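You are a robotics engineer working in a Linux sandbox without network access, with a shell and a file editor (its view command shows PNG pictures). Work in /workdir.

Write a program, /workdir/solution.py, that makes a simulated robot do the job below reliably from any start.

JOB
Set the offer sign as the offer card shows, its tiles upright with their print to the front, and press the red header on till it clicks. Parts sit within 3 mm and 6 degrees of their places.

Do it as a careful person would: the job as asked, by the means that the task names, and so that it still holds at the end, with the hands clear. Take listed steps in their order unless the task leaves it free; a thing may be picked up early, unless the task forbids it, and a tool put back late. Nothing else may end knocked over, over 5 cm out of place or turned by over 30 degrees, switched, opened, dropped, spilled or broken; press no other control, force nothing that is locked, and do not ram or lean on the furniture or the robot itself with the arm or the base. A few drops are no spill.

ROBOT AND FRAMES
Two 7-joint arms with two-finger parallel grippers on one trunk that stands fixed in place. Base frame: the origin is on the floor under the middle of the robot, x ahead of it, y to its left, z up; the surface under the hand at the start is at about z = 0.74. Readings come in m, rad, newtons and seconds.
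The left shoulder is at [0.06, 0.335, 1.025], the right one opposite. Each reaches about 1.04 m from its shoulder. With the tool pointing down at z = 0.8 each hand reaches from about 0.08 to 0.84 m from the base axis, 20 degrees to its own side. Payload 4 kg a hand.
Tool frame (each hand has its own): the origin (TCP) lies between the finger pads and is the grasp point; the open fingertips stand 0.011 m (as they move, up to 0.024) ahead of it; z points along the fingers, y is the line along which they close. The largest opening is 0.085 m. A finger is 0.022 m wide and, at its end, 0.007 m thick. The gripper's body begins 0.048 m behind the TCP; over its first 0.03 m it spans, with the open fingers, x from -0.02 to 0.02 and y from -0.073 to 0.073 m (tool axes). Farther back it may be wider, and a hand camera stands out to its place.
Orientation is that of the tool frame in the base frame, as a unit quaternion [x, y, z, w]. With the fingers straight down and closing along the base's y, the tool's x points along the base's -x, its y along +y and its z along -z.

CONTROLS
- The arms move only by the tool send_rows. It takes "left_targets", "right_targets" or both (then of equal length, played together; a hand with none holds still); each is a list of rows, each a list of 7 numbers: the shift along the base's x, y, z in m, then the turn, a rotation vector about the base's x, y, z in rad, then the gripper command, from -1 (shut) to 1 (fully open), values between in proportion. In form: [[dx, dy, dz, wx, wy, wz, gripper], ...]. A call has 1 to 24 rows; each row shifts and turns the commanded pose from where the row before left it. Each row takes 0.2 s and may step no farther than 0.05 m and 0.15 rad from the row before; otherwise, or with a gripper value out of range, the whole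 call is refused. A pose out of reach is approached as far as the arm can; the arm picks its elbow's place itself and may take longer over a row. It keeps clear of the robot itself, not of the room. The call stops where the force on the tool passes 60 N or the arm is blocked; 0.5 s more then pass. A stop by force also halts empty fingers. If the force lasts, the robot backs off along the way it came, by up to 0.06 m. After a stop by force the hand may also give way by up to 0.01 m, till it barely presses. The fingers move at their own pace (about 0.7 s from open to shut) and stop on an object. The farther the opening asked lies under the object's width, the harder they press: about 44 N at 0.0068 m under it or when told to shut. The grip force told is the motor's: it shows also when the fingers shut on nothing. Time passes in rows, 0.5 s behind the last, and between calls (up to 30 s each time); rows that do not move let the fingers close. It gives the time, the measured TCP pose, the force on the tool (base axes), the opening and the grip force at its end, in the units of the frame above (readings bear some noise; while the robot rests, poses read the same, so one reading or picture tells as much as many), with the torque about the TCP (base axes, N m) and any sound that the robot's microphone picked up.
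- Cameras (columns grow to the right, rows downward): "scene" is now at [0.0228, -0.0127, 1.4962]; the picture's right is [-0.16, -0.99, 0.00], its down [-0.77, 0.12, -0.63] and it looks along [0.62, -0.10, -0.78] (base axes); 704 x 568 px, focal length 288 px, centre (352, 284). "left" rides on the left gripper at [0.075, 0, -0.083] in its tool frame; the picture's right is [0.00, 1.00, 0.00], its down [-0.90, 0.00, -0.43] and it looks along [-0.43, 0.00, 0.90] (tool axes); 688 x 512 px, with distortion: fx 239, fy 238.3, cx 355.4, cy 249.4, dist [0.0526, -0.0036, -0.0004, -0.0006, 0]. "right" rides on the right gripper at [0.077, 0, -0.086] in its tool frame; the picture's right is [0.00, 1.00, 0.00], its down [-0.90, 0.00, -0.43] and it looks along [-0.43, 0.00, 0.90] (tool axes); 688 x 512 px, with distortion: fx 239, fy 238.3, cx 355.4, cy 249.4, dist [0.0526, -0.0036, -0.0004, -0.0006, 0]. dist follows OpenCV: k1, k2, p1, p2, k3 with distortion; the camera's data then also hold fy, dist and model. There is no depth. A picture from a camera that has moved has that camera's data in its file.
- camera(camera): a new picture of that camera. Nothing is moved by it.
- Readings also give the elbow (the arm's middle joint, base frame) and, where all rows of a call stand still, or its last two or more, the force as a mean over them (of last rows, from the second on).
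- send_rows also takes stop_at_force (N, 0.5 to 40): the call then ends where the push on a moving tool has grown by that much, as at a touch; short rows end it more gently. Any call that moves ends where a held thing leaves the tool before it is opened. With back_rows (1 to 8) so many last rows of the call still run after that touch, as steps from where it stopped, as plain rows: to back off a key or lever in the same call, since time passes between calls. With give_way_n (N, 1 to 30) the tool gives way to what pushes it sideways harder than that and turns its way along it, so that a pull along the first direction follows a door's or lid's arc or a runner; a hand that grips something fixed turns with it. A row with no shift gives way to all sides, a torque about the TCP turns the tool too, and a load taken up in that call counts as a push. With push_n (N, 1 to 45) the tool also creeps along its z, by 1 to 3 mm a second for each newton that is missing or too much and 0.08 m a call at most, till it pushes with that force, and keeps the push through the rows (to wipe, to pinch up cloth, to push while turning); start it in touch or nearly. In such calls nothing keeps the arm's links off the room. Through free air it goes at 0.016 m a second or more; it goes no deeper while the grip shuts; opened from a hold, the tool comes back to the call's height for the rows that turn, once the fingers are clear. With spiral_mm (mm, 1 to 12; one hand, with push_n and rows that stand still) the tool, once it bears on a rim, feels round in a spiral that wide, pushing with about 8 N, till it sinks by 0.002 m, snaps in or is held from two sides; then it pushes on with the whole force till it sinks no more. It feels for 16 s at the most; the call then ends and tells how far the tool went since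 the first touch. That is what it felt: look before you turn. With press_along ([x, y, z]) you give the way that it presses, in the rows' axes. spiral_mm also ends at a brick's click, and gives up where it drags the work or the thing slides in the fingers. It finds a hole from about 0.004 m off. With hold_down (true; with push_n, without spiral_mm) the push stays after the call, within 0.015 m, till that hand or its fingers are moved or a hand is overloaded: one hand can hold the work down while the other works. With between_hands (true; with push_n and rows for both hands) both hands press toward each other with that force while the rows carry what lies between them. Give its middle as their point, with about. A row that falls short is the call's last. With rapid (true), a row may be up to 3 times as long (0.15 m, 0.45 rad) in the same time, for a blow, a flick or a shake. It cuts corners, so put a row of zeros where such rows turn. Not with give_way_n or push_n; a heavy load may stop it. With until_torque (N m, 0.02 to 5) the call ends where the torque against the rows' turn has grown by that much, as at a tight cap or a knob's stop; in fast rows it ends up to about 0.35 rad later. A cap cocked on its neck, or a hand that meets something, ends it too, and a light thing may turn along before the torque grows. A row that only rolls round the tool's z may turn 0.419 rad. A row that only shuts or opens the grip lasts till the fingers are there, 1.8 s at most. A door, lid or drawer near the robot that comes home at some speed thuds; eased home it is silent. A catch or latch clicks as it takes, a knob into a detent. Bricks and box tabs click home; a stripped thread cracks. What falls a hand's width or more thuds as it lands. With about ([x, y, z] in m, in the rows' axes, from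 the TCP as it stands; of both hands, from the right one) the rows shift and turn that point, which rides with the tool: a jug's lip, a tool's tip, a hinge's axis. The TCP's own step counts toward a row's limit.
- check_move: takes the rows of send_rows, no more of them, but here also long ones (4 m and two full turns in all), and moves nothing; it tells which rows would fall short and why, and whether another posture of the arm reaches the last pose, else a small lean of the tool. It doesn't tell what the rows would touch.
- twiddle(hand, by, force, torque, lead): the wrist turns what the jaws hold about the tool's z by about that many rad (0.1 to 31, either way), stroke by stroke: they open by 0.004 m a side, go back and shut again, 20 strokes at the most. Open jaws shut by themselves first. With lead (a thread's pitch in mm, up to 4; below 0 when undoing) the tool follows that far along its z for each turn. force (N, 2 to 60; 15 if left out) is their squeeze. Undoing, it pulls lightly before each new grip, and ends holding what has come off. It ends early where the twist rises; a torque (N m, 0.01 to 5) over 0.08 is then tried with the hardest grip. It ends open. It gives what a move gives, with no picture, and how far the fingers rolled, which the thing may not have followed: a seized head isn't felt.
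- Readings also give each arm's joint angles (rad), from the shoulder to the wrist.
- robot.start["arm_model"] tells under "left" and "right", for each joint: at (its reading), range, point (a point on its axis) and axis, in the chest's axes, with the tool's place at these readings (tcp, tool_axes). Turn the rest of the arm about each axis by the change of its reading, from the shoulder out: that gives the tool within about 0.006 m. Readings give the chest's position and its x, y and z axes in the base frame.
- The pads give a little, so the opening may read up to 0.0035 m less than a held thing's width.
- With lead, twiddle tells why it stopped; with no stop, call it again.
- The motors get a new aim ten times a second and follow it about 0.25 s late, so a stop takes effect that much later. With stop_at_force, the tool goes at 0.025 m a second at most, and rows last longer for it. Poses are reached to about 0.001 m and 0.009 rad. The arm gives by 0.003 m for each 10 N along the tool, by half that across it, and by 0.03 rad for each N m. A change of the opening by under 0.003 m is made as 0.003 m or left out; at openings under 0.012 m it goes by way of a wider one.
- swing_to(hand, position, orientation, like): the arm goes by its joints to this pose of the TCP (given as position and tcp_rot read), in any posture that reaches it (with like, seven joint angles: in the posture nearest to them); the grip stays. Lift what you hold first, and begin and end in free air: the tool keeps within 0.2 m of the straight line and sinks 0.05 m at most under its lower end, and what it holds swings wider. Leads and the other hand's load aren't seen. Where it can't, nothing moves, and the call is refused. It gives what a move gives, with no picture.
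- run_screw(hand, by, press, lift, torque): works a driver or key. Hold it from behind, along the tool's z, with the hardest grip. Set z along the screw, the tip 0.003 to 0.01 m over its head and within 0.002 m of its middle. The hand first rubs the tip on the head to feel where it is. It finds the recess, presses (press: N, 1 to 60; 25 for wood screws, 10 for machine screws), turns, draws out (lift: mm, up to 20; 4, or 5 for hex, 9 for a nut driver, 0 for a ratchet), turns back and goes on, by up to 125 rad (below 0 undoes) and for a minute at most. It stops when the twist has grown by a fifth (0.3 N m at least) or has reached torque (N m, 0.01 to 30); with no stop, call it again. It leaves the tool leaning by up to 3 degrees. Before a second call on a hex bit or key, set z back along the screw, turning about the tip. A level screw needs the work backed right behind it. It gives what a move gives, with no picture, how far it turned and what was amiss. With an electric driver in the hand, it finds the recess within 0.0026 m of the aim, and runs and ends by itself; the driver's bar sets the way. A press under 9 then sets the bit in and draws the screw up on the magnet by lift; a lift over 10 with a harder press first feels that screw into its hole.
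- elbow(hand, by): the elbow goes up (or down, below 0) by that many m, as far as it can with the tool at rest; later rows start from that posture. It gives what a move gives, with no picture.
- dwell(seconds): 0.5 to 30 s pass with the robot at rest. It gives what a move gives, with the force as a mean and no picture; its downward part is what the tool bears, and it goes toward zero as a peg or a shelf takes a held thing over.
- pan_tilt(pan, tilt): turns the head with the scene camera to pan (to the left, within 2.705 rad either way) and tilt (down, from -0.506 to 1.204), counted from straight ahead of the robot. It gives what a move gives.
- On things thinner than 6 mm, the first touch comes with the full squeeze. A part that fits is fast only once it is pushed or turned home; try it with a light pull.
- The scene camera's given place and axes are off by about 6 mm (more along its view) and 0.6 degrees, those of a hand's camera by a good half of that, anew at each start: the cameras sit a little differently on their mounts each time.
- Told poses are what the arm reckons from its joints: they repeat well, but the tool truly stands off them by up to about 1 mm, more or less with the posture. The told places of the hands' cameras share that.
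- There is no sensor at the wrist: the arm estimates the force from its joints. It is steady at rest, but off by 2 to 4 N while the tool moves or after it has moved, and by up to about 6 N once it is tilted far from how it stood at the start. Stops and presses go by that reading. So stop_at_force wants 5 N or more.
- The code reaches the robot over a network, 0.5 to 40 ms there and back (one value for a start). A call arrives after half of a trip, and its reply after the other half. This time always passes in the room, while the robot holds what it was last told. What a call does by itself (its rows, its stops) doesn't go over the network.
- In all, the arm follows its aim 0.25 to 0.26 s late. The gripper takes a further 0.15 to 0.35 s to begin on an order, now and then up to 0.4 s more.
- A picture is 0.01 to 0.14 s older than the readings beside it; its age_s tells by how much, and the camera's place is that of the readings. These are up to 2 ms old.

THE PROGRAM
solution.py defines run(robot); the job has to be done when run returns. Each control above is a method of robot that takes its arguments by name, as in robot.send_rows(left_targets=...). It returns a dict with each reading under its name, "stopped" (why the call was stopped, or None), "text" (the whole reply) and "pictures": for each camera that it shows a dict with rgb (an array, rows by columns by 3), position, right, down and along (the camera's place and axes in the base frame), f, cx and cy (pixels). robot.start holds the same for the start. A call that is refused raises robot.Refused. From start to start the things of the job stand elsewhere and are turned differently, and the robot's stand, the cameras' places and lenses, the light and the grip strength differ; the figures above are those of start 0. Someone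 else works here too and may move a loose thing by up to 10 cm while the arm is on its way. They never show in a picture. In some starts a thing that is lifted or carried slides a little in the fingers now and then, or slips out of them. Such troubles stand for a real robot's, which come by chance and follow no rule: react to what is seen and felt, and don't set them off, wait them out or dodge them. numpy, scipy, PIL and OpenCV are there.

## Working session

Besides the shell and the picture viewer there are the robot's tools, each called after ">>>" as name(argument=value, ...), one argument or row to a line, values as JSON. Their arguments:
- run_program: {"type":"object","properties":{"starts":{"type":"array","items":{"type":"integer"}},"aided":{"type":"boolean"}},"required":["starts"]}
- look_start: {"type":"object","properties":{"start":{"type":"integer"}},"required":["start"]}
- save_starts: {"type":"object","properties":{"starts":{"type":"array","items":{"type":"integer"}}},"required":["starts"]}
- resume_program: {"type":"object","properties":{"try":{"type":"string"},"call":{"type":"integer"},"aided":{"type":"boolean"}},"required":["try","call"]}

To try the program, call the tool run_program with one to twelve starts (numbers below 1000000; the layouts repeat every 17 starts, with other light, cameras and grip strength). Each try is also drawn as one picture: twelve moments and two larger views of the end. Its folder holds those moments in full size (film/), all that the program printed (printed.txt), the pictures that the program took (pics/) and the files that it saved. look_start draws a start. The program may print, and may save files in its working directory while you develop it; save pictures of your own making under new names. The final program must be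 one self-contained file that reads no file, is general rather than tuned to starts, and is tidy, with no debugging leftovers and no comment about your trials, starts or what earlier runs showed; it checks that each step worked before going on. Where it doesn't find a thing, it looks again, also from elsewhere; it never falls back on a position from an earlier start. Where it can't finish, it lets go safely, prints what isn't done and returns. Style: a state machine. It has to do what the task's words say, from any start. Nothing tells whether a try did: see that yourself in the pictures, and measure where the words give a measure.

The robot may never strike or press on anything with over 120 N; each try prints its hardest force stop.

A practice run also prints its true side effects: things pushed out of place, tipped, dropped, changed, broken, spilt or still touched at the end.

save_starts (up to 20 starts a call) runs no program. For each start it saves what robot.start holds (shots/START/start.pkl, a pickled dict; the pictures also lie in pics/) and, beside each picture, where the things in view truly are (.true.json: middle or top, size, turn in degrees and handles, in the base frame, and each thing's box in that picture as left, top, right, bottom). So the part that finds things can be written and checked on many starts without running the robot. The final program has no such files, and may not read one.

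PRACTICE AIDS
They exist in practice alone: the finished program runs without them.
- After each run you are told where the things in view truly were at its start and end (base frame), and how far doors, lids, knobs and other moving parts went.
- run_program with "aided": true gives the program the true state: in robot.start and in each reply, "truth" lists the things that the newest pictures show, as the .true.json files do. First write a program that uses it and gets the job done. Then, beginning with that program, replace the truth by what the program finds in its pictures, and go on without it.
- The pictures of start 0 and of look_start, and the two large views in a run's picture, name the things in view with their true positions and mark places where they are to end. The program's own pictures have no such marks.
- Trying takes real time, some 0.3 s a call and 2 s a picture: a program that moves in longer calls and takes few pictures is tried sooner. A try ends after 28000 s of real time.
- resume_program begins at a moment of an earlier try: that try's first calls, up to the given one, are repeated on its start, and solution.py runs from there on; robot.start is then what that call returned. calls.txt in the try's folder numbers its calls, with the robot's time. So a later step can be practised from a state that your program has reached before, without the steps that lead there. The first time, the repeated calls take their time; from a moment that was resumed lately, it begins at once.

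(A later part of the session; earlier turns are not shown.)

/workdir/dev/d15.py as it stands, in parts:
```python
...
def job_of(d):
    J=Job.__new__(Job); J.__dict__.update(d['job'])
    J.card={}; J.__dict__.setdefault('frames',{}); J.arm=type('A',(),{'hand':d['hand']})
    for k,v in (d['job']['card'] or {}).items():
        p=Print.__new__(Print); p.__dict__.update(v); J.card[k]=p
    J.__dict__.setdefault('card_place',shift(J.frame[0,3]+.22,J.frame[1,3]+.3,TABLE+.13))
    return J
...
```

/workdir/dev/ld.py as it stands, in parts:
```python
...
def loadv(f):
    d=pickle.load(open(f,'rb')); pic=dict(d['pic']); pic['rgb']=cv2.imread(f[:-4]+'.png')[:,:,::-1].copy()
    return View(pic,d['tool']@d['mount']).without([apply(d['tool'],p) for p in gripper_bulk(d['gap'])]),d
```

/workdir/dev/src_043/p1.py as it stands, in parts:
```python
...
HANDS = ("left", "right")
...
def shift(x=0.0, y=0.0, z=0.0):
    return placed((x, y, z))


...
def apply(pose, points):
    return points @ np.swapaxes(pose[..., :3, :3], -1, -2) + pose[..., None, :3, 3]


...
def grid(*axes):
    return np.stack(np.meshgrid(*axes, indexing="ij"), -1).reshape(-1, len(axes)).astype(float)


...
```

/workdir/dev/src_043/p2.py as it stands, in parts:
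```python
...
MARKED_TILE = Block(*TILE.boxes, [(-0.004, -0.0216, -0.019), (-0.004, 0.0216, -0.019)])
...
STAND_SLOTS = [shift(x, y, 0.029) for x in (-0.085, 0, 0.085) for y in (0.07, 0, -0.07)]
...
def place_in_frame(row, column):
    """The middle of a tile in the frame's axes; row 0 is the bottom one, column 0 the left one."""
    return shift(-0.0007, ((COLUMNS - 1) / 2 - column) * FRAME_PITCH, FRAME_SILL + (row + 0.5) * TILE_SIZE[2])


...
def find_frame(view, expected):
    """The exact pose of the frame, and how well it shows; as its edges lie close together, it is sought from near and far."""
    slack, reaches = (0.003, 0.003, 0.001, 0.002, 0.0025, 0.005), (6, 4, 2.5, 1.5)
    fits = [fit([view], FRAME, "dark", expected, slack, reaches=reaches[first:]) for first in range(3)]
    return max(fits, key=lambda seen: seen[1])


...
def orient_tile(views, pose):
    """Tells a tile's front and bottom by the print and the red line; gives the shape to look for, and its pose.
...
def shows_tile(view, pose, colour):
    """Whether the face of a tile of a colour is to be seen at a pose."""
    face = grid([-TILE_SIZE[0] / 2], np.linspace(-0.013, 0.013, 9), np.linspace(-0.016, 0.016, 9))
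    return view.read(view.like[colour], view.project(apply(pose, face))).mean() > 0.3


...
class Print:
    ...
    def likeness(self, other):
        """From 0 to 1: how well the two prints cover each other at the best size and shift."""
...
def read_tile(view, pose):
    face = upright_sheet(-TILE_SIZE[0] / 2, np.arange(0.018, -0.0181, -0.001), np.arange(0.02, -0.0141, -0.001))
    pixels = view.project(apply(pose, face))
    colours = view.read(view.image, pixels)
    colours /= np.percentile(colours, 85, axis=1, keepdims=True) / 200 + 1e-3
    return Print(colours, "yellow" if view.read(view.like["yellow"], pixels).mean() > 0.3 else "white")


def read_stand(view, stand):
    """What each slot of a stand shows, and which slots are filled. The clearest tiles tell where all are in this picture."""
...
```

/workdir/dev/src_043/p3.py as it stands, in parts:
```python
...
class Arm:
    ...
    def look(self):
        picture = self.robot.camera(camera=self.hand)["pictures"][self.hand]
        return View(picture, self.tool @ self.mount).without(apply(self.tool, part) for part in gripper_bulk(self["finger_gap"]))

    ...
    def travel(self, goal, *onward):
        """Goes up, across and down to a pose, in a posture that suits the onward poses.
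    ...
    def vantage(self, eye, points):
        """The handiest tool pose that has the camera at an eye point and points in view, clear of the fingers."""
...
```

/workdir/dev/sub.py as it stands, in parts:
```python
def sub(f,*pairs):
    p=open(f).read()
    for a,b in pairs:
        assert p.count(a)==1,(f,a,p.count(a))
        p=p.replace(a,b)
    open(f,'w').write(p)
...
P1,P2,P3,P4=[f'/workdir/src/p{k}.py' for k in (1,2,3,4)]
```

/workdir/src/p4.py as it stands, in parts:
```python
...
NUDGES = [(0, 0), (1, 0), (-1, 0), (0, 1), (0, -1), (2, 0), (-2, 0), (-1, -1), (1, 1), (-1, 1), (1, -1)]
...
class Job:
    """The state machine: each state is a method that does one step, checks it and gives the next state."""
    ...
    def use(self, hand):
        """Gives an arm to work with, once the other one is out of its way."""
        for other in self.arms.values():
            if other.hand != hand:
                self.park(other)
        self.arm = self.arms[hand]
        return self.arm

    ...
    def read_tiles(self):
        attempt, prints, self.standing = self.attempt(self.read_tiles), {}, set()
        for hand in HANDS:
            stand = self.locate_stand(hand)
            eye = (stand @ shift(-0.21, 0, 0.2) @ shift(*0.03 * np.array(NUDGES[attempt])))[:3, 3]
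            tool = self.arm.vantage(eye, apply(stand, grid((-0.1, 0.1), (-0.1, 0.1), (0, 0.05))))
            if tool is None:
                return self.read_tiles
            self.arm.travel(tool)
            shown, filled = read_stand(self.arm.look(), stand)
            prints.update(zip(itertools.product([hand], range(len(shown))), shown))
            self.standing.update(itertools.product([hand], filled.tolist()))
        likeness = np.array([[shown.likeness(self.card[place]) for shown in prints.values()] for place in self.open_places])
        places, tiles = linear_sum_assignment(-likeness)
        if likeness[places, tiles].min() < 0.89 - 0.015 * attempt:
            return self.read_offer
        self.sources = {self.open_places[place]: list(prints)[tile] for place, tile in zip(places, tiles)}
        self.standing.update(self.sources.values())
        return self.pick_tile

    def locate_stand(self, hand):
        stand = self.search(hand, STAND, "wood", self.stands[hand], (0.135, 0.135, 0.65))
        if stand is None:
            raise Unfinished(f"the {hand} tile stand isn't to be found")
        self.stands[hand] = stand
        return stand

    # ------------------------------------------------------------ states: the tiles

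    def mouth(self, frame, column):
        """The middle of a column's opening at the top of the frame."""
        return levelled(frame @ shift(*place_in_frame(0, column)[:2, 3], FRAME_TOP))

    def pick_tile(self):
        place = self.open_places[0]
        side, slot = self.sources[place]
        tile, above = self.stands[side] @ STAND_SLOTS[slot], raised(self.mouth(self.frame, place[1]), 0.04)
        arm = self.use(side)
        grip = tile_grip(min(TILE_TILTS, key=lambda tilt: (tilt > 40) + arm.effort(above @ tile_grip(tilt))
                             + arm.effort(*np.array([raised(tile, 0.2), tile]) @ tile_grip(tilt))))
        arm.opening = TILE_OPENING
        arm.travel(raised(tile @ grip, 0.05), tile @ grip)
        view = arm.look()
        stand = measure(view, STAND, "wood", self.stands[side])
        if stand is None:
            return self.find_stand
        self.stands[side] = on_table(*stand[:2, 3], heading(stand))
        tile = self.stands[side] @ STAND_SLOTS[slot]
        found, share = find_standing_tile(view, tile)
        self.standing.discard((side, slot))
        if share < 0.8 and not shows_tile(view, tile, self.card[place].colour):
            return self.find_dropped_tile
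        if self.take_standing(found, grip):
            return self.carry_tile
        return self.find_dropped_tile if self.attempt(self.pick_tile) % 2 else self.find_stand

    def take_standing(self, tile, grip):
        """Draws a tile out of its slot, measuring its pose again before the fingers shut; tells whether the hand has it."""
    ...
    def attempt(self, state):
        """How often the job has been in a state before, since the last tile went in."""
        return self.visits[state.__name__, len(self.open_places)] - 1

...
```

```bash
cd /workdir && cat src/p3.py; cat dev/build.py; cat dev/sub.py dev/ld.py dev/d15.py dev/lib.py dev/st.sh dev/lg.sh dev/ends.py dev/x4.py
```

```text
# ---------------------------------------------------------------- the arms

FULL_GAP, FINGER_WIDTH = 0.085, 0.022
CLEAR_HEIGHT = TABLE + 0.25
UPRIGHT = turn("x", math.pi)
SHOULDERS = {"left": np.array([0.06, 0.33, 1.025]), "right": np.array([0.06, -0.33, 1.025])}
JOINT_SIGNS = {"left": np.array([-1, 1, 1, 1, 1, 1, 1]), "right": np.array([1, 1, -1, 1, -1, 1, -1])}
JOINT_LIMITS = np.array([3.05, 2.2, 3.05, 2.53, 3.05, 2.04, 3.05])
UPPER_ARM, FOREARM, WRIST_TO_TOOL = 0.4208, 0.3144, 0.3095

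# The edges of one open finger and half the palm that the hand's camera sees against the room, in tool axes.
FINGER_EDGES = np.array([
    [(12.2, -72.1, -49.2), (12.3, -73.2, -40.2)], [(7.5, -67.8, -33.8), (7.1, -63.1, -31.7)],
    [(7.5, -55.3, -22.3), (7.6, -55.2, -10.5)], [(11.0, -50.3, 7.3), (11.0, -43.9, 8.1)],
    [(9.6, -42.53, 11.15), (-3.4, -42.53, 11.6)], [(-10.95, -42.52, 4.4), (-10.8, -42.44, -28.0)],
    [(9.5, -15.4, -50.0), (9.7, -15.4, -48.5)], [(9.95, -15.2, -47.87), (10.05, -9.0, -47.92)],
    [(9.9, -8.0, -47.8), (9.8, -1.9, -49.4)]]) / 1000
GRIPPER_EDGES = np.vstack([FINGER_EDGES, FINGER_EDGES[:, ::-1] * (1, -1, 1)])


def leaning(tilt):
    """The tool pointing down and by so many degrees ahead, its camera on the far side."""
    return turn("y", -math.radians(tilt)) @ UPRIGHT


def lifted(tool):
    return raised(tool, max(0, CLEAR_HEIGHT - tool[2, 3]))


def withdrawn(tool):
    return shift(min(0, 0.56 - tool[0, 3]), 0, max(0, CLEAR_HEIGHT + 0.06 - tool[2, 3])) @ tool


def poised(tool):
    return raised(tool @ shift(z=-0.035), 0.03)


def backed_off(hand, tool):
    return shift(y=0.08 * SIDES[hand]) @ tool @ shift(z=-0.08)


def fingertips(gap):
    """How far the fingertips stand ahead of the tool's origin at an opening."""
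    return 0.024 - 0.013 * (gap / FULL_GAP) ** 3


def gripper_bulk(gap):
    """The corners, in tool axes, of the palm, the fingers and their links at an opening."""
    half, tips = gap / 2, fingertips(gap)
    parts = [grid((-0.03, 0.012), (-0.04, 0.04), (-0.09, -0.047))]
    for side in (-1, 1):
        joints = [(half, tips - 0.047), (half + 0.01, tips - 0.034), (half + 0.034, tips - 0.042),
                  (0.078, -0.085), (0.002, -0.075)]
        parts.append(np.array([(x, side * y, z) for x in (-0.012, 0.017) for y, z in joints]))
        parts.append(grid((-0.012, 0.012), (side * (half - 0.001), side * (half + 0.014)), (tips - 0.046, tips + 0.002)))
    return parts


@functools.lru_cache
def hand_points(gap):
    """Points, in tool axes, that fill the gripper, its camera and the wrist."""
    parts = gripper_bulk(gap) + [grid((-0.062, 0.1), (-0.025, 0.025), (-0.125, -0.062))]
    parts += [grid((-0.045, 0.045), (-0.045, 0.045), span) for span in ((-0.2, -0.09), (-0.34, -0.22))]
    return np.array([one + share * (other - one) for part in parts for one, other in itertools.combinations(part, 2)
                     for share in np.linspace(0, 1, 6)])


def posture(hand, tools, now, middle, loaded):
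    """Joint angles at the first of some tool poses from which the arm passes the others at ease, and their cost.

    The elbow is to stay up, the left arm off the wall at its side, and the hand not far beyond the middle of the work.
    The joints are to stay near where they are now, and a loaded wrist bent to the same side."""
    tools = np.reshape(tools, (-1, 4, 4))
    ways = grid(np.radians(np.arange(-48, 49, 8)), (1, -1))
    tools, (swivel, sign) = np.repeat(tools, len(ways), 0), np.tile(ways, (len(tools), 1)).T
    wrist = tools[:, :3, 3] - WRIST_TO_TOOL * tools[:, :3, 2] - SHOULDERS[hand]
    span = np.linalg.norm(wrist, axis=1)
    if span.min() < 0.26 or span.max() > 0.725:
        return None, math.inf
    side = unit(np.cross((0, 0, 1), wrist))
    outward = np.cross(unit(wrist), side).T * np.cos(swivel) + side.T * np.sin(swivel)
    along = (UPPER_ARM ** 2 - FOREARM ** 2 + span ** 2) / (2 * span)
    elbow = (along * unit(wrist).T + np.sqrt(UPPER_ARM ** 2 - along ** 2) * outward).T
    axes, angles = Rotation.identity(), []
    for link in (elbow, wrist - elbow):
        x, y, z = axes.inv().apply(unit(link)).T
        angles += [np.arctan2(y, x), np.arccos(np.clip(z, -1, 1))]
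        axes = axes * Rotation.from_euler("ZY", np.column_stack(angles[-2:]))
    rest = (axes.inv().as_matrix() @ (tools @ turn("z", math.pi))[:, :3, :3]).transpose(1, 2, 0)
    angles += [np.arctan2(sign * rest[1, 2], sign * rest[0, 2]), sign * np.arccos(np.clip(rest[2, 2], -1, 1)),
               np.arctan2(sign * rest[2, 1], -sign * rest[2, 0])]
    joints = JOINT_SIGNS[hand] * np.column_stack(angles)
    costs = (swivel ** 2 + 4 * np.maximum(0, 0.4 - np.abs(joints[:, 5])) + 0.03 * (joints[:, 4] ** 2 + joints[:, 6] ** 2)
             + 10 * np.maximum(0, np.abs(joints) - JOINT_LIMITS + 0.25).sum(1) + 40 * np.maximum(0, span - 0.68)
             + (30 * np.maximum(0, elbow[:, 1] - 0.01) if hand == "left" else 5 * np.maximum(0, -elbow[:, 1] - 0.1)))
    for y in (tools[:, 1, 3] - middle, wrist[:, 1] + SHOULDERS[hand][1] - middle):
        costs += 15 * np.maximum(0, -SIDES[hand] * y - 0.14) + 60 * np.maximum(0, y - 0.44)
    joints = joints.reshape(-1, len(ways), 7)
    jumps = np.abs(np.diff(joints, axis=0)).max(2, initial=0)
    costs = costs.reshape(-1, len(ways)).sum(0) + (0.1 * jumps + 10 * (jumps > math.pi)).sum(0)
    costs += 0.15 * np.abs(joints[0] - now).max(1) + 2 * loaded * (joints[0, :, 5] * now[5] < 0)
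    return joints[0, costs.argmin()], costs.min()


def tool_at(hand, joints):
    """The tool's pose at joint angles."""
    angles, pose = JOINT_SIGNS[hand] * joints, shift(*SHOULDERS[hand])
    for (roll, bend), length in zip(angles[:6].reshape(3, 2), (UPPER_ARM, FOREARM, WRIST_TO_TOOL)):
        pose = pose @ turn("z", roll) @ turn("y", bend) @ shift(z=length)
    return pose @ turn("z", angles[6] + math.pi)


class Hindered(Exception):
    """An arm didn't get where it was sent, or lost what it held on the way."""


class Arm:
    """One arm with its gripper and camera."""

    def __init__(self, robot, hand):
        self.robot, self.hand, self.reply = robot, hand, robot.start
        self.aim, self.opening, self.width, self.clicked, self.middle = self.tool, FULL_GAP, None, False, 0.0
        self.mount = inv(self.tool) @ View.told(robot.start["pictures"][hand])

    def __getitem__(self, reading):
        return np.array(self.reply[f"{self.hand}_{reading}"])

    @property
    def tool(self):
        return placed(self["position"], Rotation.from_quat(self["tcp_rot"]).as_matrix())

    def posture(self, *tools):
        return posture(self.hand, tools, self["joint angles"], self.middle, self.holds())

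    def effort(self, *tools):
        return self.posture(*tools)[1]

    def note(self, reply):
        self.reply = reply
        self.clicked |= any(sound in str(reply.get("heard", "")) for sound in ("click", "snap"))

    def calibrate(self, picture):
        """Finds how the camera truly sits from the open gripper's outline in a picture; tells whether it did."""
        view = View(picture, View.told(picture))
        view.pose = np.eye(4)
        outline = Outline(apply(inv(self.mount), GRIPPER_EDGES))
        seen = hunt([view], outline, "black", np.eye(4), (0.008, 0.008, 0.014, 0.004, 0.004, 0.01), (8, 5, 3, 2))
        seen, share = fit([view], outline, "black", np.eye(4), (0.0025, 0.0025, 0.005, 0.004, 0.004, 0.004), seen, (5, 3, 2, 1.5))
        if share > 0.55:
            self.mount = self.mount @ inv(seen)
        return share > 0.55

    def look(self):
        picture = self.robot.camera(camera=self.hand)["pictures"][self.hand]
        return View(picture, self.tool @ self.mount).without(apply(self.tool, part) for part in gripper_bulk(self["finger_gap"]))

    def move(self, *goals, pace=0.04, rest=0, opening=None, **options):
        """Goes straight through poses, by so much a row; tells whether nothing stopped it."""
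        self.opening = self.opening if opening is None else opening
        grip, rows = 2 * self.opening / FULL_GAP - 1, []
        for goal in goals:
            way = np.r_[goal[:3, 3] - self.aim[:3, 3], Rotation.from_matrix(goal[:3, :3] @ self.aim[:3, :3].T).as_rotvec()]
            count = max(1, math.ceil(np.linalg.norm(way[:3]) / pace), math.ceil(np.linalg.norm(way[3:]) / 0.11))
            rows += [(way / count).tolist() + [grip]] * count
            self.aim = goal
        rows += [[0.0] * 6 + [grip]] * rest
        for first in range(0, len(rows), 24):
            self.note(self.robot.send_rows(**{f"{self.hand}_targets": rows[first:first + 24]}, **options))
            if self.reply["stopped"]:
                break
        if self.reply["stopped"] or apart(self.aim, self.tool)[0] > 0.006:
            self.aim = self.tool
            return False
        return True

    def go(self, *goals, **options):
        """A move through free air, which nothing should stop."""
        if not self.move(*goals, **options):
            raise Hindered(self.reply["stopped"] or "a pose is out of reach")

    def push(self, depth):
        """Aims lower by a depth, even if the tool can't follow."""
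        row = [0, 0, -depth, 0, 0, 0, 2 * self.opening / FULL_GAP - 1]
        self.note(self.robot.send_rows(**{f"{self.hand}_targets": [row]}))
        self.aim = self.tool if self.reply["stopped"] else raised(self.aim, -depth)

    def grip(self, opening):
        self.move(opening=opening, rest=1)

    def take(self, width):
        """Shuts the fingers on a thing of a width and tells whether they have it; if not, they open again."""
        self.width = width
        self.grip(0)
        if not self.holds():
            self.release()
        return self.holds()

    def holds(self):
        return self.width is not None and abs(self["finger_gap"] - self.width) < 0.004

    def release(self, room=0.02):
        self.grip(self.width + room)
        self.width = None

    def drawn_in(self, tool):
        """A pose drawn toward the shoulder, on the level, as far as it lies out of reach."""
        x, y, z = (tool @ shift(z=-WRIST_TO_TOOL))[:3, 3] - SHOULDERS[self.hand]
        excess = max(0, 1 - math.sqrt(max(0.01, 0.722 ** 2 - z ** 2)) / math.hypot(x, y))
        return shift(-excess * x, -excess * y) @ tool

    def halfway(self, tool, joints):
        """A pose and joint angles halfway to others, in the straight line's direction from the shoulder and not under it."""
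        middle, between = (self.aim + tool) / 2, (self["joint angles"] + joints) / 2
        wanted, found = (complex(*(pose[:3, 3] - SHOULDERS[self.hand])[:2]) for pose in (middle, tool_at(self.hand, between)))
        between[0] += JOINT_SIGNS[self.hand][0] * np.angle(wanted / found)
        pose = tool_at(self.hand, between)
        return raised(pose, max(0, middle[2, 3] - pose[2, 3])), between

    def swing(self, tool, joints, splits=2):
        """Goes by the joints to a pose, in halves where the robot finds no way at one go."""
        try:
            self.note(self.robot.swing_to(hand=self.hand, position=tool[:3, 3].tolist(), like=joints.tolist(),
                                          orientation=Rotation.from_matrix(tool[:3, :3]).as_quat().tolist()))
        except self.robot.Refused:
            if not splits:
                raise Hindered("the arm finds no way") from None
            self.swing(*self.halfway(tool, joints), splits - 1)
            self.swing(tool, joints, splits - 1)
            return
        self.aim = self.tool if self.reply["stopped"] else tool
        if self.reply["stopped"]:
            raise Hindered(self.reply["stopped"])

    def travel(self, goal, *onward):
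        """Goes up, across and down to a pose, in a posture that suits the onward poses.

        As a wide swing of the joints strays from the straight line, it is made high up and near the robot."""
        up, over = self.drawn_in(lifted(self.aim)), self.drawn_in(lifted(goal))
        here, there = up, over
        joints = self.posture(there, goal, *onward)[0]
        if joints is None or np.abs(joints - self["joint angles"]).max() > 1.5:
            here, there = self.drawn_in(withdrawn(up)), self.drawn_in(withdrawn(over))
            joints = self.posture(there, goal, *onward)[0]
        if joints is None:
            raise Hindered("a pose is out of reach")
        if apart(self.aim, here)[0] > 0.005:
            self.go(up, here)
        self.swing(there, joints)
        self.go(over, goal)

    def carry(self, goal, *onward):
        """Goes up, across and down to a pose, in straight lines unless the tool has to turn far."""
        if apart(self.aim, goal)[1] > 0.75:
            self.travel(goal, *onward)
        else:
            self.go(lifted(self.aim), lifted(goal), goal)

    def vantage(self, eye, points):
        """The handiest tool pose that has the camera at an eye point and points in view, clear of the fingers."""
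        ahead, best = points.mean(0) - eye, (math.inf, None)
        for tilt, spin in itertools.product(range(0, 61, 10), range(0, 360, 45)):
            tool = turn("z", math.atan2(ahead[1], ahead[0])) @ leaning(tilt) @ turn("z", math.radians(spin))
            tool[:3, 3] = eye - (tool @ self.mount)[:3, 3]
            seen = apply(inv(tool @ self.mount), points)
            right, down = (seen[:, :2] / np.maximum(seen[:, 2:], 1e-3)).T
            hidden = max(0, np.abs(right).max() - 1.2, down.max() - 0.08, -down.min() - 0.9)
            if hidden < 0.3:
                cost = 20 * hidden + self.effort(lifted(tool), tool)
                best = min(best, (cost, tool), key=lambda choice: choice[0])
        return best[1]
import sys,glob,pickle,base64,zlib,os
# usage: build.py final | dev [extra.py] [resume=runs/X/sNNN_state.pkl[:state]]
s=''.join(open(f).read() for f in sorted(glob.glob('/workdir/src/p*.py')))
if sys.argv[1]!='final':
    s+=open('/workdir/dev/hook.py').read()
    for a in sys.argv[2:]:
        if a.startswith('resume='):
            f,_,st=a[7:].partition(':'); name,d=pickle.load(open(f,'rb')); n=int(os.path.basename(f)[1:].split('_')[0])
            s+='\nRESUME=%r\n'%base64.b64encode(zlib.compress(pickle.dumps((n,st or name,d)))).decode(); print('resume at call',n,st or name)
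        else: s+='\n'+open(a).read()
compile(s,'solution.py','exec'); open('/workdir/solution.py','w').write(s); print(len(s.split('\n')),'lines')
def sub(f,*pairs):
    p=open(f).read()
    for a,b in pairs:
        assert p.count(a)==1,(f,a,p.count(a))
        p=p.replace(a,b)
    open(f,'w').write(p)
def between(f,a,b,new):
    s=open(f).read(); assert s.count(a)==1,(a,s.count(a)); i=s.index(a); j=s.index(b,i); open(f,'w').write(s[:i]+new+s[j:])
P1,P2,P3,P4=[f'/workdir/src/p{k}.py' for k in (1,2,3,4)]
import sys; sys.path.insert(0,'/workdir/dev')
from lib import *
import collections
def loadv(f):
    d=pickle.load(open(f,'rb')); pic=dict(d['pic']); pic['rgb']=cv2.imread(f[:-4]+'.png')[:,:,::-1].copy()
    return View(pic,d['tool']@d['mount']).without([apply(d['tool'],p) for p in gripper_bulk(d['gap'])]),d
import sys; sys.path.insert(0,'/workdir/dev')
from ld import *
def job_of(d):
    J=Job.__new__(Job); J.__dict__.update(d['job'])
    J.card={}; J.__dict__.setdefault('frames',{}); J.arm=type('A',(),{'hand':d['hand']})
    for k,v in (d['job']['card'] or {}).items():
        p=Print.__new__(Print); p.__dict__.update(v); J.card[k]=p
    J.__dict__.setdefault('card_place',shift(J.frame[0,3]+.22,J.frame[1,3]+.3,TABLE+.13))
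    return J
if __name__=='__main__':
  ims=[]
  for f in sys.argv[1:]:
    v,d=loadv(f); J=job_of(d); s=f.split('/')[1][4:]+' '+f.split('/')[2][:4]+':'
    for sp in J.stray_tiles(v):
        t=measure_flat_tile(v,sp,J.settled); s+=f' {sp[:3,3].round(3)}'
        if t is not None:
            p=read_tile(v,t); s+=f' -> {t[:3,3].round(3)} yaw {math.degrees(heading(t)):.0f} n{-t[2,0]:.3f} {p.colour[0]} ink {int(p.inked)} {p.likeness(J.card[J.open_places[0]]):.2f};'
    print(s)
import pickle,glob,json,sys,os,time
import numpy as np
np.set_printoptions(precision=4,suppress=True,linewidth=200)
for _f in sorted(glob.glob('/workdir/src/p*.py')): exec(compile(open(_f).read(),_f,'exec'))
def toolT(r,h): return placed(r[h+'_position'],Rotation.from_quat(r[h+'_tcp_rot']).as_matrix())
def draw(view,items,scale=2,gamma=.7,crop=None):
    im=(255*(view.image[:,:,::-1]/255)**gamma).astype(np.uint8); im=cv2.resize(im,None,fx=scale,fy=scale,interpolation=cv2.INTER_CUBIC); al=[]
    for sh,po in items:
        _,px,n=traced(view,sh,po)
        for u in px: cv2.circle(im,tuple(np.round((u+.5)*scale-.5).astype(int)),1,(255,0,255),-1); al.append(u)
    if crop:
        c=np.median(al,0)*scale if al else np.array(im.shape[1::-1])/2; c=np.clip(c,[crop[0]//2,crop[1]//2],[im.shape[1]-crop[0]//2,im.shape[0]-crop[1]//2]).astype(int)
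        im=im[c[1]-crop[1]//2:c[1]+crop[1]//2,c[0]-crop[0]//2:c[0]+crop[0]//2]
    return im
def sheet(ims,cols,name='/workdir/pics/a.png'):
    h=max(i.shape[0] for i in ims); w=max(i.shape[1] for i in ims); W=np.zeros(((len(ims)+cols-1)//cols*h,cols*w,3),np.uint8)
    for k,im in enumerate(ims): W[k//cols*h:k//cols*h+im.shape[0],k%cols*w:k%cols*w+im.shape[1]]=im
    cv2.imwrite(name,W)
def vec(T): return np.r_[T[:3,3],Rotation.from_matrix(T[:3,:3]).as_rotvec()]
#!/bin/bash
# st.sh run from to : states and dropped poses
awk -v a=$2 -v b=$3 '/^STATE/{n=$5} n>=a&&n<=b' /workdir/runs/$1/log.txt | grep -E "^STATE|dropped \[|REFUSED" | sed -E 's/STATE ([a-z_]+) after call ([0-9]+).*/\1@\2/; s/_dropped_tile/_dr/; s/_tile//; s/ +/ /g; s/ dropped/\n  dropped/; s/REFUSED.*/REF/; s/swing_to//' | tr '\n' ' ' | sed 's/  dropped/\n/g'; echo
#!/bin/bash
# lg.sh run from-pattern nlines
sed -n "/$2/,\$p" /workdir/runs/$1/log.txt | sed -E -e "s/_targets//; s/send_rows //; s/; the commanded.*//; s/'elb', \[[^]]*\], //; s/[{}'(),]//g; s/  +/ /g; s/stopped in row//; s/changed by.*//; s/stop_at_force/saf/; s/(left|right) hand://" | cut -c1-150 | head -${3:-30}
import sys,glob,os,json
import numpy as np
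from PIL import Image, ImageDraw
runs=sorted(d for a in sys.argv[1:] for d in glob.glob(f'runs/{a}_start*'))
cols=3
sheet=Image.new('RGB',(cols*460,((len(runs)+cols-1)//cols)*340))
for k,r in enumerate(runs):
    f=sorted(glob.glob(r+'/pics/*.png'),key=lambda p:int(os.path.basename(p).split('_')[0]))[-1]
    im=Image.open(f).convert('RGB').crop((110,0,610,370)).resize((460,340))
    ImageDraw.Draw(im).text((4,325),r+' '+os.path.basename(f),fill=(255,255,0))
    sheet.paste(im,(k%cols*460,k//cols*340))
sheet.save('pics/a.png')
import random
_carry=Job.carry_tile
def carry_tile(self):
    n=12-len(self.open_places); seed=int(self.frame[0,3]*1e7)
    if self.attempt(self.carry_tile)>0 or n not in random.Random(seed).sample(range(12),4) or not self.arm.holds(): return _carry(self)
    arm=self.arm; rng=random.Random(seed+n)
    above=raised(self.mouth(self.frame,self.open_places[0][1]),TILE_SIZE[2]/2+0.016)@inv(self.held); before=shift(-0.1)@above
    goals=[lifted(arm.aim)]+[shift(before[0,3]-arm.aim[0,3])@lifted(arm.aim)]*int(arm.aim[0,3]>before[0,3])+[lifted(before),before,shift(-0.02)@above]
    rows=[]
    for goal in goals:
        way=np.r_[goal[:3,3]-arm.aim[:3,3],Rotation.from_matrix(goal[:3,:3]@arm.aim[:3,:3].T).as_rotvec()]
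        c=max(1,math.ceil(np.linalg.norm(way[:3])/(.025 if goal is goals[-1] else .04)),math.ceil(np.linalg.norm(way[3:])/.11)); rows+=[(way/c).tolist()+[-1]  for _ in range(c)]; arm.aim=goal
    k=rng.randrange(1,len(rows))
    for r in rows[k:]: r[6]=0.6
    rows=rows[:k+4]+[[0]*6+[0.6]]*2
    for i in range(0,len(rows),24): arm.note(self.robot.send_rows(**{arm.hand+'_targets':rows[i:i+24]}))
    arm.aim=arm.tool; arm.opening=0; arm.grip(0)
    self.robot.notes.append(f'DROP{n}')
    return self.recover
carry_tile.__name__='carry_tile'; Job.carry_tile=carry_tile
```

```bash
cd /workdir && cat dev/hook.py; ls runs | tail -50 | tr '\n' ' '; echo; bash dev/st.sh 044_start52 430 520; cat dev/x9.py
```

```text
# ======== DEV HOOK
import pickle, sys, os, time, traceback, base64, zlib
np.set_printoptions(precision=4,suppress=True,linewidth=200)
LOG=open('log.txt','w')
def log(*a):
    print(*a,file=LOG); LOG.flush()
def vec(T): return np.r_[T[:3,3],Rotation.from_matrix(T[:3,:3]).as_rotvec()]
class Spy:
    def __init__(s,robot): s._r=robot; s.n=0; s.start=robot.start; s.Refused=robot.Refused; s.t=0; s.notes=[]; s.state=''; s.truth=None; s.elb=0
    def __getattr__(s,name):
        f=getattr(s._r,name)
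        def call(**kw):
            s.n+=1
            try: r=f(**kw)
            except s.Refused as e:
                log(f'  #{s.n}',name,'REFUSED',str(e)[:50],np.round(kw.get('like',[]),1),np.round(kw.get('position',[]),2)); s.notes.append(f'#{s.n} refused'); s.n-=1; raise
            s.t=r.get('time',s.t)
            hs=[h for h in HANDS if h+'_targets' in kw or kw.get('hand')==h]
            if name!='camera':
                log(f'  #{s.n}',name,{k:(len(v) if 'targets' in k else v) for k,v in kw.items() if k not in('position','orientation','like','hand')},'t',s.t,*[(h[0],r[h+'_position'],'F',r[h+'_force'],'gap',r[h+'_finger_gap'],'elb',np.round(r[h+'_elbow'],2).tolist(),np.round(r[h+'_joint angles'][4:],1).tolist()) for h in hs if h+'_position' in r],r.get('stopped') or '',r.get('heard') or '')
                if r.get('stopped') and s.state not in('press_header','drag_tile','drag_header','shift_tile'): s.notes.append(f"#{s.n} {s.state}: {r['stopped'].split(': ')[-1][:12]}")
            if r.get('heard') and s.state!='insert_tile': s.notes.append(f"#{s.n} {s.state}: {str(r['heard'])[:30]}") if 'check' not in s.state else 0
            if 'left_elbow' in r: s.elb=max(s.elb,r['left_elbow'][1])
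            if 'truth' in r: s.truth=r['truth']
            return r
        return call
_look=Arm.look
def look(self):
    v=_look(self); r=self.robot
    d={'pic':{k:x for k,x in v.picture.items() if k!='rgb'},'pose':v.pose,'hand':self.hand,'gap':float(self['finger_gap']),'tool':self.tool,'mount':self.mount,'truth':getattr(r,'truth',None),'job':snapshot(JOB)}
    name=f'v{r.n:03d}_{r.state}_{self.hand[0]}'
    pickle.dump(d,open(name+'.pkl','wb')); cv2.imwrite(name+'.png',v.picture['rgb'][:,:,::-1]); log(f'  #{r.n} look',name)
    return v
Arm.look=look
_fit=fit
def fit(views,shape,material,pose,slack,start=None,reaches=(4,2.5,1.5)):
    p,q=_fit(views,shape,material,pose,slack,start,reaches)
    if JOB.robot.state not in('read_tiles','find_dropped_tile') or shape is STAND: log('    fit',next((k for k,v in globals().items() if v is shape),'?'),material,round(q,2),(vec(inv(pose)@p)*1000).round(1),'at',p[:3,3])
    return p,q
SH=('PLAIN_TILE','MARKED_TILE','HEADER')
def snapshot(job):
    d={k:v for k,v in job.__dict__.items() if k not in('robot','arms','arm','card','calibrate')}
    d['card']=job.card and {k:v.__dict__ for k,v in job.card.items()}
    d['shape']=next((k for k in SH if globals()[k] is job.shape),None); d['dropped_shape']=next((k for k in SH if globals()[k] is job.dropped_shape),None)
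    d['arm']=job.arm and job.arm.hand
    d['arms']={h:{k:v for k,v in a.__dict__.items() if k not in('robot','reply')} for h,a in job.arms.items()}
    return d
_step=Job.step
def step(self,state):
    r=self.robot; r.state=state.__name__
    log('STATE',r.state,'after call',r.n,'t',r.t,'open',len(self.open_places))
    pickle.dump((r.state,snapshot(self)),open(f's{r.n:03d}_{r.state}.pkl','wb'))
    nxt=_step(self,state)
    if nxt==self.recover: r.notes.append(f'#{r.n} REC')
    if r.state=='find_dropped_tile' and self.dropped is not None: log('    dropped',self.dropped[:3,3],-self.dropped[:3,0].round(2),self.dropped_shape is MARKED_TILE,self.dropped_read)
    if r.state in('pick_dropped_tile','drag_tile','turn_tile','shift_tile','drag_header','find_stand','examine_tile'): r.notes.append(r.state[:-5].replace('_dropped',''))
    elif self.visits[state.__name__,len(self.open_places)]>1 and r.state not in('pick_tile','check_tile','carry_tile','find_dropped_tile','check_header'): r.notes.append(f'again {state.__name__}/{len(self.open_places)}')
    return DIVERT(self,nxt) if nxt else None
Job.step=step
DIVERT=lambda job,nxt:nxt
RESUME=None
def run(robot):
    global JOB
    spy=Spy(robot); state=None
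    if RESUME:
        spy.n,name,d=pickle.loads(zlib.decompress(base64.b64decode(RESUME)))
        JOB=job=Job.__new__(Job); job.__dict__.update(d); job.robot=spy; job.arms={}
        reply=robot.send_rows(**{h+'_targets':[[0]*6+[2*d['arms'][h]['opening']/FULL_GAP-1]] for h in HANDS}); spy.n+=1
        for h in HANDS:
            a=Arm.__new__(Arm); a.__dict__.update(d['arms'][h]); a.robot=spy; a.reply=reply; job.arms[h]=a
        job.arm=job.arms.get(d['arm']); job.shape=globals().get({'TILE':'MARKED_TILE'}.get(d.get('shape'),d.get('shape'))); job.dropped_shape=globals().get(d.get('dropped_shape'))
        for k,v in (d['card'] or {}).items():
            p=Print.__new__(Print); p.__dict__.update(v); job.card[k]=p
        state=getattr(job,name); job.visits.clear(); job.__dict__.setdefault('frames',{}); job.__dict__.setdefault('card_place',shift(job.frame[0,3]+.22,job.frame[1,3]+.3,TABLE+.13))
    else: JOB=job=Job(spy)
    if state:
        first=[state]; job.calibrate=state
    try: job.run()
    except SystemExit: pass
    except Exception: print(traceback.format_exc(limit=-4,chain=False)[-500:])
    print('t',spy.t,'calls',spy.n,'elb',spy.elb,'cpu',round(time.process_time()),'; '.join(spy.notes)[:700])
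033_start40 033_start41 033_start43 034_start41 034_start42 034_start45 034_start46 034_start47 035_start47 035_start48 035_start49 035_start50 035_start56 035_start61 036_start47 036_start49 036_start56 036_start61 037_start102 037_start103 037_start104 037_start105 037_start106 037_start107 038_start108 038_start109 038_start110 038_start111 038_start112 038_start113 038_start114 038_start115 038_start116 038_start117 038_start118 039_start118 040_start118 041_start118 042_start51 042_start53 042_start59 042_start65 043_start51 043_start57 043_start62 044_start52 044_start54 044_start58 044_start63 tmp 
carry@434 insert@437 check@443 pick@445 carry@454 recover@456 check@458 pick@460 carry@467 insert@469 check@499 pick@501 carry@510 insert@513 check@519 
_run=Job.run
def job_run(self):
    for a in self.arms.values(): a.aim=a.tool
    _run(self)
Job.run=job_run
```

```bash
cd /workdir && cat > dev/d60.py <<'E'
import sys; sys.path.insert(0,'/workdir/dev')
from d15 import *
# how well do the check_tile pictures show the print and the red line?
runs=sorted(d for a in sys.argv[1:] for d in glob.glob(f'runs/{a}_start*'))
for r in runs:
    out=[]
    for f in sorted(glob.glob(r+'/v*_check_tile_*.pkl')):
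        v,d=loadv(f); J=job_of(d); place=J.open_places[0]
        fr,sh=find_frame(v,J.frame)
        t=(fr if sh>.45 else J.frame)@place_in_frame(*place)
        if not shows_tile(v,t,J.card[place].colour): continue
        l=read_tile(v,t).likeness(J.card[place]); s,p=orient_tile([v],t)
        out.append(f"{l:.2f}{'M' if s is MARKED_TILE else 'P'}{'' if p[2,2]>.9 and p[0,0]>.5 else '!'}")
    print(r[5:],' '.join(out))
E
python3 dev/d60.py 044 043 042 036 035
```

```text
035_start47 
035_start48 
035_start49 
035_start50 
035_start56 
035_start61 
036_start47 
036_start49 
036_start56 
036_start61 
042_start51 
042_start53 0.40P
042_start59 
042_start65 0.52P 0.86P 0.91P
043_start51 0.42P
043_start57 0.59P 0.85P
043_start62 0.58M 0.89P 0.86P 0.66P
044_start52 0.42P 0.93M 0.85P 0.73M 0.71P 0.95M 0.88P 0.93P 0.77M! 0.86M 0.90P 0.80M
044_start54 0.48P 0.81P 0.87P 0.58P 0.75P 0.92P 0.84P 0.93P 0.92M 0.89M 0.94M! 0.81M
044_start58 0.55P 0.92M 0.88P 0.67M 0.77P 0.96P 0.88P 0.93P 0.83M 0.89M 0.93M 0.80M
044_start63 0.66M 0.94P 0.90M 0.72M 0.81P 0.93M 0.88M 0.93M 0.93M 0.89M 0.93M 0.81M
```

```bash
cd /workdir && cat > dev/d61.py <<'E'
import sys; sys.path.insert(0,'/workdir/dev')
from d15 import *
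# read_tiles views: does any upright tile seem turned?
runs=sorted(d for a in sys.argv[1:] for d in glob.glob(f'runs/{a}_start*'))
for r in runs:
    fs=sorted(glob.glob(r+'/v*_read_tiles_*.pkl')); ss=sorted(glob.glob(r+'/s*_pick_tile.pkl'))
    if not fs or not ss: continue
    J=job_of({'job':pickle.load(open(ss[0],'rb'))[1],'hand':'left'}); out=[]
    for hand in HANDS:
        f=[f for f in fs if f.endswith(hand[0]+'.pkl')][-1]; v,d=loadv(f)
        for place,(side,slot) in J.sources.items():
            if side==hand:
                t=J.stands[side]@STAND_SLOTS[slot]
                l=read_tile(v,t).likeness(J.card[place]); s,p=orient_tile([v],t)
                out.append(f"{l:.2f}{'M' if s is MARKED_TILE else 'P'}{'' if p[2,2]>.9 and p[:3,0]@t[:3,0]>.5 else '!'}")
    print(r[5:],' '.join(out))
E
python3 dev/d61.py 044 043 042 035 034 033 032
```

```text
032_start34 0.98P 0.96P 0.97P 0.97P 0.96P 0.95P 0.95P 0.96P 0.96P 0.97P 0.98P 0.97M!
032_start38 0.97P 0.97P 0.96P 0.98P 0.95P 0.96M! 0.95P 0.98P 0.97P 0.97P 0.99P 0.97P
032_start39 0.98P 0.98P 0.96P 0.98P 0.97P 0.96P 0.95P 0.97P 0.96P 0.98P 0.99P 0.97M!
032_start44 0.98P 0.97P 0.96P 0.97P 0.97P 0.96P 0.94P 0.97P 0.96P 0.98P 0.99P 0.96P
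033_start34 0.98P 0.97P 0.97P 0.98P 0.95P 0.96P 0.93P 0.97P 0.96P 0.97P 0.98P 0.97M!
033_start40 0.97P 0.98P 0.96P 0.99P 0.96P 0.97M! 0.94P 0.98P 0.96P 0.98P 0.99P 0.97P
033_start41 0.97P 0.97P 0.97P 0.98P 0.96P 0.96P 0.95P 0.97P 0.97P 0.98P 0.97P 0.96P
033_start43 0.96P 0.97P 0.96P 0.97P 0.96P 0.96P 0.95P 0.96P 0.97P 0.98P 0.98P 0.97P
034_start41 0.97P 0.98P 0.96P 0.97P 0.95M! 0.96P 0.95P 0.96P 0.96P 0.96P 0.97P 0.97P
034_start42 0.98P 0.98P 0.96P 0.98P 0.97P 0.97P 0.95P 0.97P 0.97P 0.97P 0.98P 0.96P
034_start45 0.98P 0.97P 0.96P 0.97P 0.95P 0.96P 0.96P 0.95P 0.96P 0.97P 0.98P 0.96P
034_start46 0.99P 0.97P 0.96P 0.97P 0.97P 0.95P 0.94P 0.97P 0.97P 0.98P 0.98P 0.97P
034_start47 0.98P 0.98P 0.96P 0.98P 0.97P 0.97P 0.93P 0.96P 0.94P 0.97P 0.99P 0.95P
042_start51 0.97P 0.98P 0.95P 0.97P 0.96P 0.97P 0.96P 0.98P 0.97P 0.96P 0.99P 0.97P
042_start53 0.97P 0.97P 0.96P 0.98P 0.95P 0.94P 0.93P 0.96P 0.96P 0.97P 0.98P 0.96P
042_start59 0.97P 0.97P 0.96P 0.98P 0.96P 0.97P 0.92P 0.97P 0.97P 0.97P 0.98P 0.97P
042_start65 0.98P 0.98P 0.97P 0.97P 0.96P 0.97P 0.94P 0.97P 0.96P 0.97P 0.98P 0.97P
043_start51 0.97P 0.97P 0.96P 0.97P 0.97M! 0.96P 0.94P 0.97P 0.96P 0.97P 0.99P 0.96P
043_start57 0.97P 0.96P 0.96P 0.97P 0.96P 0.96P 0.95P 0.96P 0.95P 0.97P 0.98P 0.97P
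043_start62 0.98P 0.97P 0.96P 0.97P 0.97P 0.96M! 0.95P 0.98P 0.96P 0.97P 0.98P 0.96M!
044_start52 0.96P 0.97P 0.97P 0.97P 0.96P 0.95P 0.93P 0.96P 0.96P 0.96P 0.97P 0.97P
044_start54 0.93P 0.97P 0.97M! 0.97P 0.96P 0.95M! 0.94P 0.98P 0.97P 0.98P 0.99P 0.97M!
044_start58 0.97P 0.98P 0.97P 0.97P 0.96P 0.97M! 0.93P 0.96P 0.95P 0.97P 0.97P 0.96P
044_start63 0.98P 0.97P 0.96P 0.97P 0.96P 0.95M! 0.95P 0.97P 0.97P 0.96P 0.99P 0.96M!
```

```bash
cd /workdir && cp -r src dev/src_044 && cat > dev/e60.py <<'E'
import sys; sys.path.insert(0,'/workdir/dev')
from sub import *
sub(P4,
('''            stand = self.locate_stand(hand)
            eye = (stand @ shift(-0.21, 0, 0.2) @ shift(*0.03 * np.array(NUDGES[attempt])))[:3, 3]
            tool = self.arm.vantage(eye, apply(stand, grid((-0.1, 0.1), (-0.1, 0.1), (0, 0.05))))
            if tool is None:
                return self.read_tiles
            self.arm.travel(tool)
            shown, filled = read_stand(self.arm.look(), stand)
''','''            self.locate_stand(hand)
            view = self.view_stand(hand, attempt)
            if view is None:
                return self.read_tiles
            shown, filled = read_stand(view, self.stands[hand])
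'''),
('''        self.stands[hand] = stand
        return stand
''','''        self.stands[hand] = stand

    def view_stand(self, hand, attempt):
        """A picture of a stand's tiles from the front, or None if the hand can't get to this attempt's place for it."""
        arm, stand = self.use(hand), self.stands[hand]
        eye = (stand @ shift(-0.21, 0, 0.2) @ shift(*0.03 * np.array(NUDGES[attempt])))[:3, 3]
        tool = arm.vantage(eye, apply(stand, grid((-0.1, 0.1), (-0.1, 0.1), (0, 0.05))))
        if tool is None:
            return None
        arm.travel(tool)
        return arm.look()
'''),
('''    def pick_tile(self):
        place = self.open_places[0]
        side, slot = self.sources[place]
''','''    def stands_upright(self, place):
        """Whether a place's tile is seen in its slot the right way up, its print to the front."""
        side, slot = self.sources[place]
        view, tile = self.view_stand(side, self.attempt(self.carry_tile)), self.stands[side] @ STAND_SLOTS[slot]
        return (view is not None and read_tile(view, tile).likeness(self.card[place]) > 0.87
                and orient_tile([view], tile)[1][2, 2] > 0.9)

    def pick_tile(self):
        """Takes the next tile from its stand. One that fell back into its slot in another way is laid down first."""
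        place = self.open_places[0]
        side, slot = self.sources[place]
        upright = self.attempt(self.carry_tile) < 0 or self.stands_upright(place)
'''),
('''        if self.take_standing(found, grip):
            return self.carry_tile
''','''        if self.take_standing(found, grip):
            return self.carry_tile if upright else self.shift_tile
'''))
E
python3 dev/e60.py && cat > dev/x10.py <<'E'
_run=Job.run
def job_run(self):
    for a in self.arms.values(): a.aim=a.tool
    self.visits['carry_tile',len(self.open_places)]+=1
    _run(self)
Job.run=job_run
_su=Job.stands_upright
def su(self,place):
    r=_su(self,place); self.robot.notes.append(f'upright={r}'); return r
Job.stands_upright=su
E
python3 dev/build.py dev dev/x10.py resume=runs/044_start52/s460_pick_tile.pkl
```

```text
resume at call 460 pick_tile
1829 lines
```

>>> resume_program(
  try="044_start52",
  call=460,
)

```text
start 52: the program ran to its end; ended at 2800 s after 1234 calls; force stops 0; side effects: none; picture: runs/045_start52/film.png
truly, at the start (base frame, m): letter n tile middle [0.5, 0.3, 0.769], turned -114.0 degrees; figure seven tile middle [0.472, 0.236, 0.769], turned -114.0 degrees; letter s tile middle [0.443, 0.172, 0.769], turned -114.0 degrees; stroke tile middle [0.578, 0.266, 0.769], turned -114.0 degrees; letter d tile middle [0.521, 0.138, 0.769], turned -114.0 degrees; letter l tile middle [0.655, 0.231, 0.769], turned -114.0 degrees; letter p tile middle [0.568, -0.312, 0.769], turned -65.0 degrees; letter y tile middle [0.598, -0.375, 0.769], turned -65.0 degrees; rupee tile middle [0.628, -0.439, 0.769], turned -65.0 degrees; letter i tile middle [0.645, -0.276, 0.769], turned -65.0 degrees; figure nine tile middle [0.675, -0.339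, 0.769], turned -65.0 degrees; letter o tile middle [0.705, -0.403, 0.769], turned -65.0 degrees; red sign header middle [0.525, -0.062, 0.759], turned -105.0 degrees; figure six tile middle [0.549, 0.202, 0.769], turned -114.0 degrees; tile stand middle [0.549, 0.202, 0.748], turned -114.0 degrees
truly, at the end (base frame, m): letter n tile middle [0.67, -0.035, 0.831], turned -90.0 degrees; figure seven tile middle [0.67, -0.034, 0.785], turned -90.0 degrees; letter s tile middle [0.444, 0.173, 0.769], turned -114.0 degrees; stroke tile middle [0.67, -0.137, 0.785], turned -91.0 degrees; letter d tile middle [0.669, 0.018, 0.831], turned -90.0 degrees; letter l tile middle [0.523, -0.287, 0.744], turned -91.0 degrees; letter p tile middle [0.424, 0.02, 0.744], turned -89.0 degrees; letter y tile middle [0.763, -0.191, 0.744], turned 61.0 degrees; rupee tile middle [0.67, 0.017, 0.785], turned -90.0 degrees; letter i tile middle [0.411, 0.019, 0.752], turned -89.0 degrees; figure nine tile middle [0.67, -0.085, 0.785], turned -90.0 degrees; letter o tile middle [0.67, 0.017, 0.877], turned -90.0 degrees; red sign header middle [0.525, -0.062, 0.759], turned -105.0 degrees; figure six tile middle [0.55, 0.202, 0.769], turned -114.0 degrees; tile stand middle [0.55, 0.202, 0.748], turned -114.0 degrees; red bumper middle [0.57, -0.59, 0.751], turned -90.0 degrees
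Not done: 3 of the tiles and the header couldn't be set (the step 'find_dropped_tile' keeps failing).
t 2799.9 calls 1690 elb 0.3628 cpu 108 upright=False; shift; pick; #512 insert_tile: the force on; #516 insert_tile: the force on; upright=False; pick; shift; pick; shift; pick; shift; pick; #843 refused; #851 insert_tile: the force on; #855 insert_tile: the force on; #859 insert_tile: the force on; #865 insert_tile: the force on; #869 insert_tile: the force on; #875 insert_tile: the force on; #881 insert_tile: the force on; #887 insert_tile: the force on; again insert_tile/4; #893 REC; shift; #898 recover: the force on; #898 REC; #903 recover: the force on; #903 REC; again recover/4; #908 recover: the force on; again recover/4; upright=False; pick; again insert_tile/4; pick; #996 refused; #1004 insert_tile: the force on; #1008 i
```

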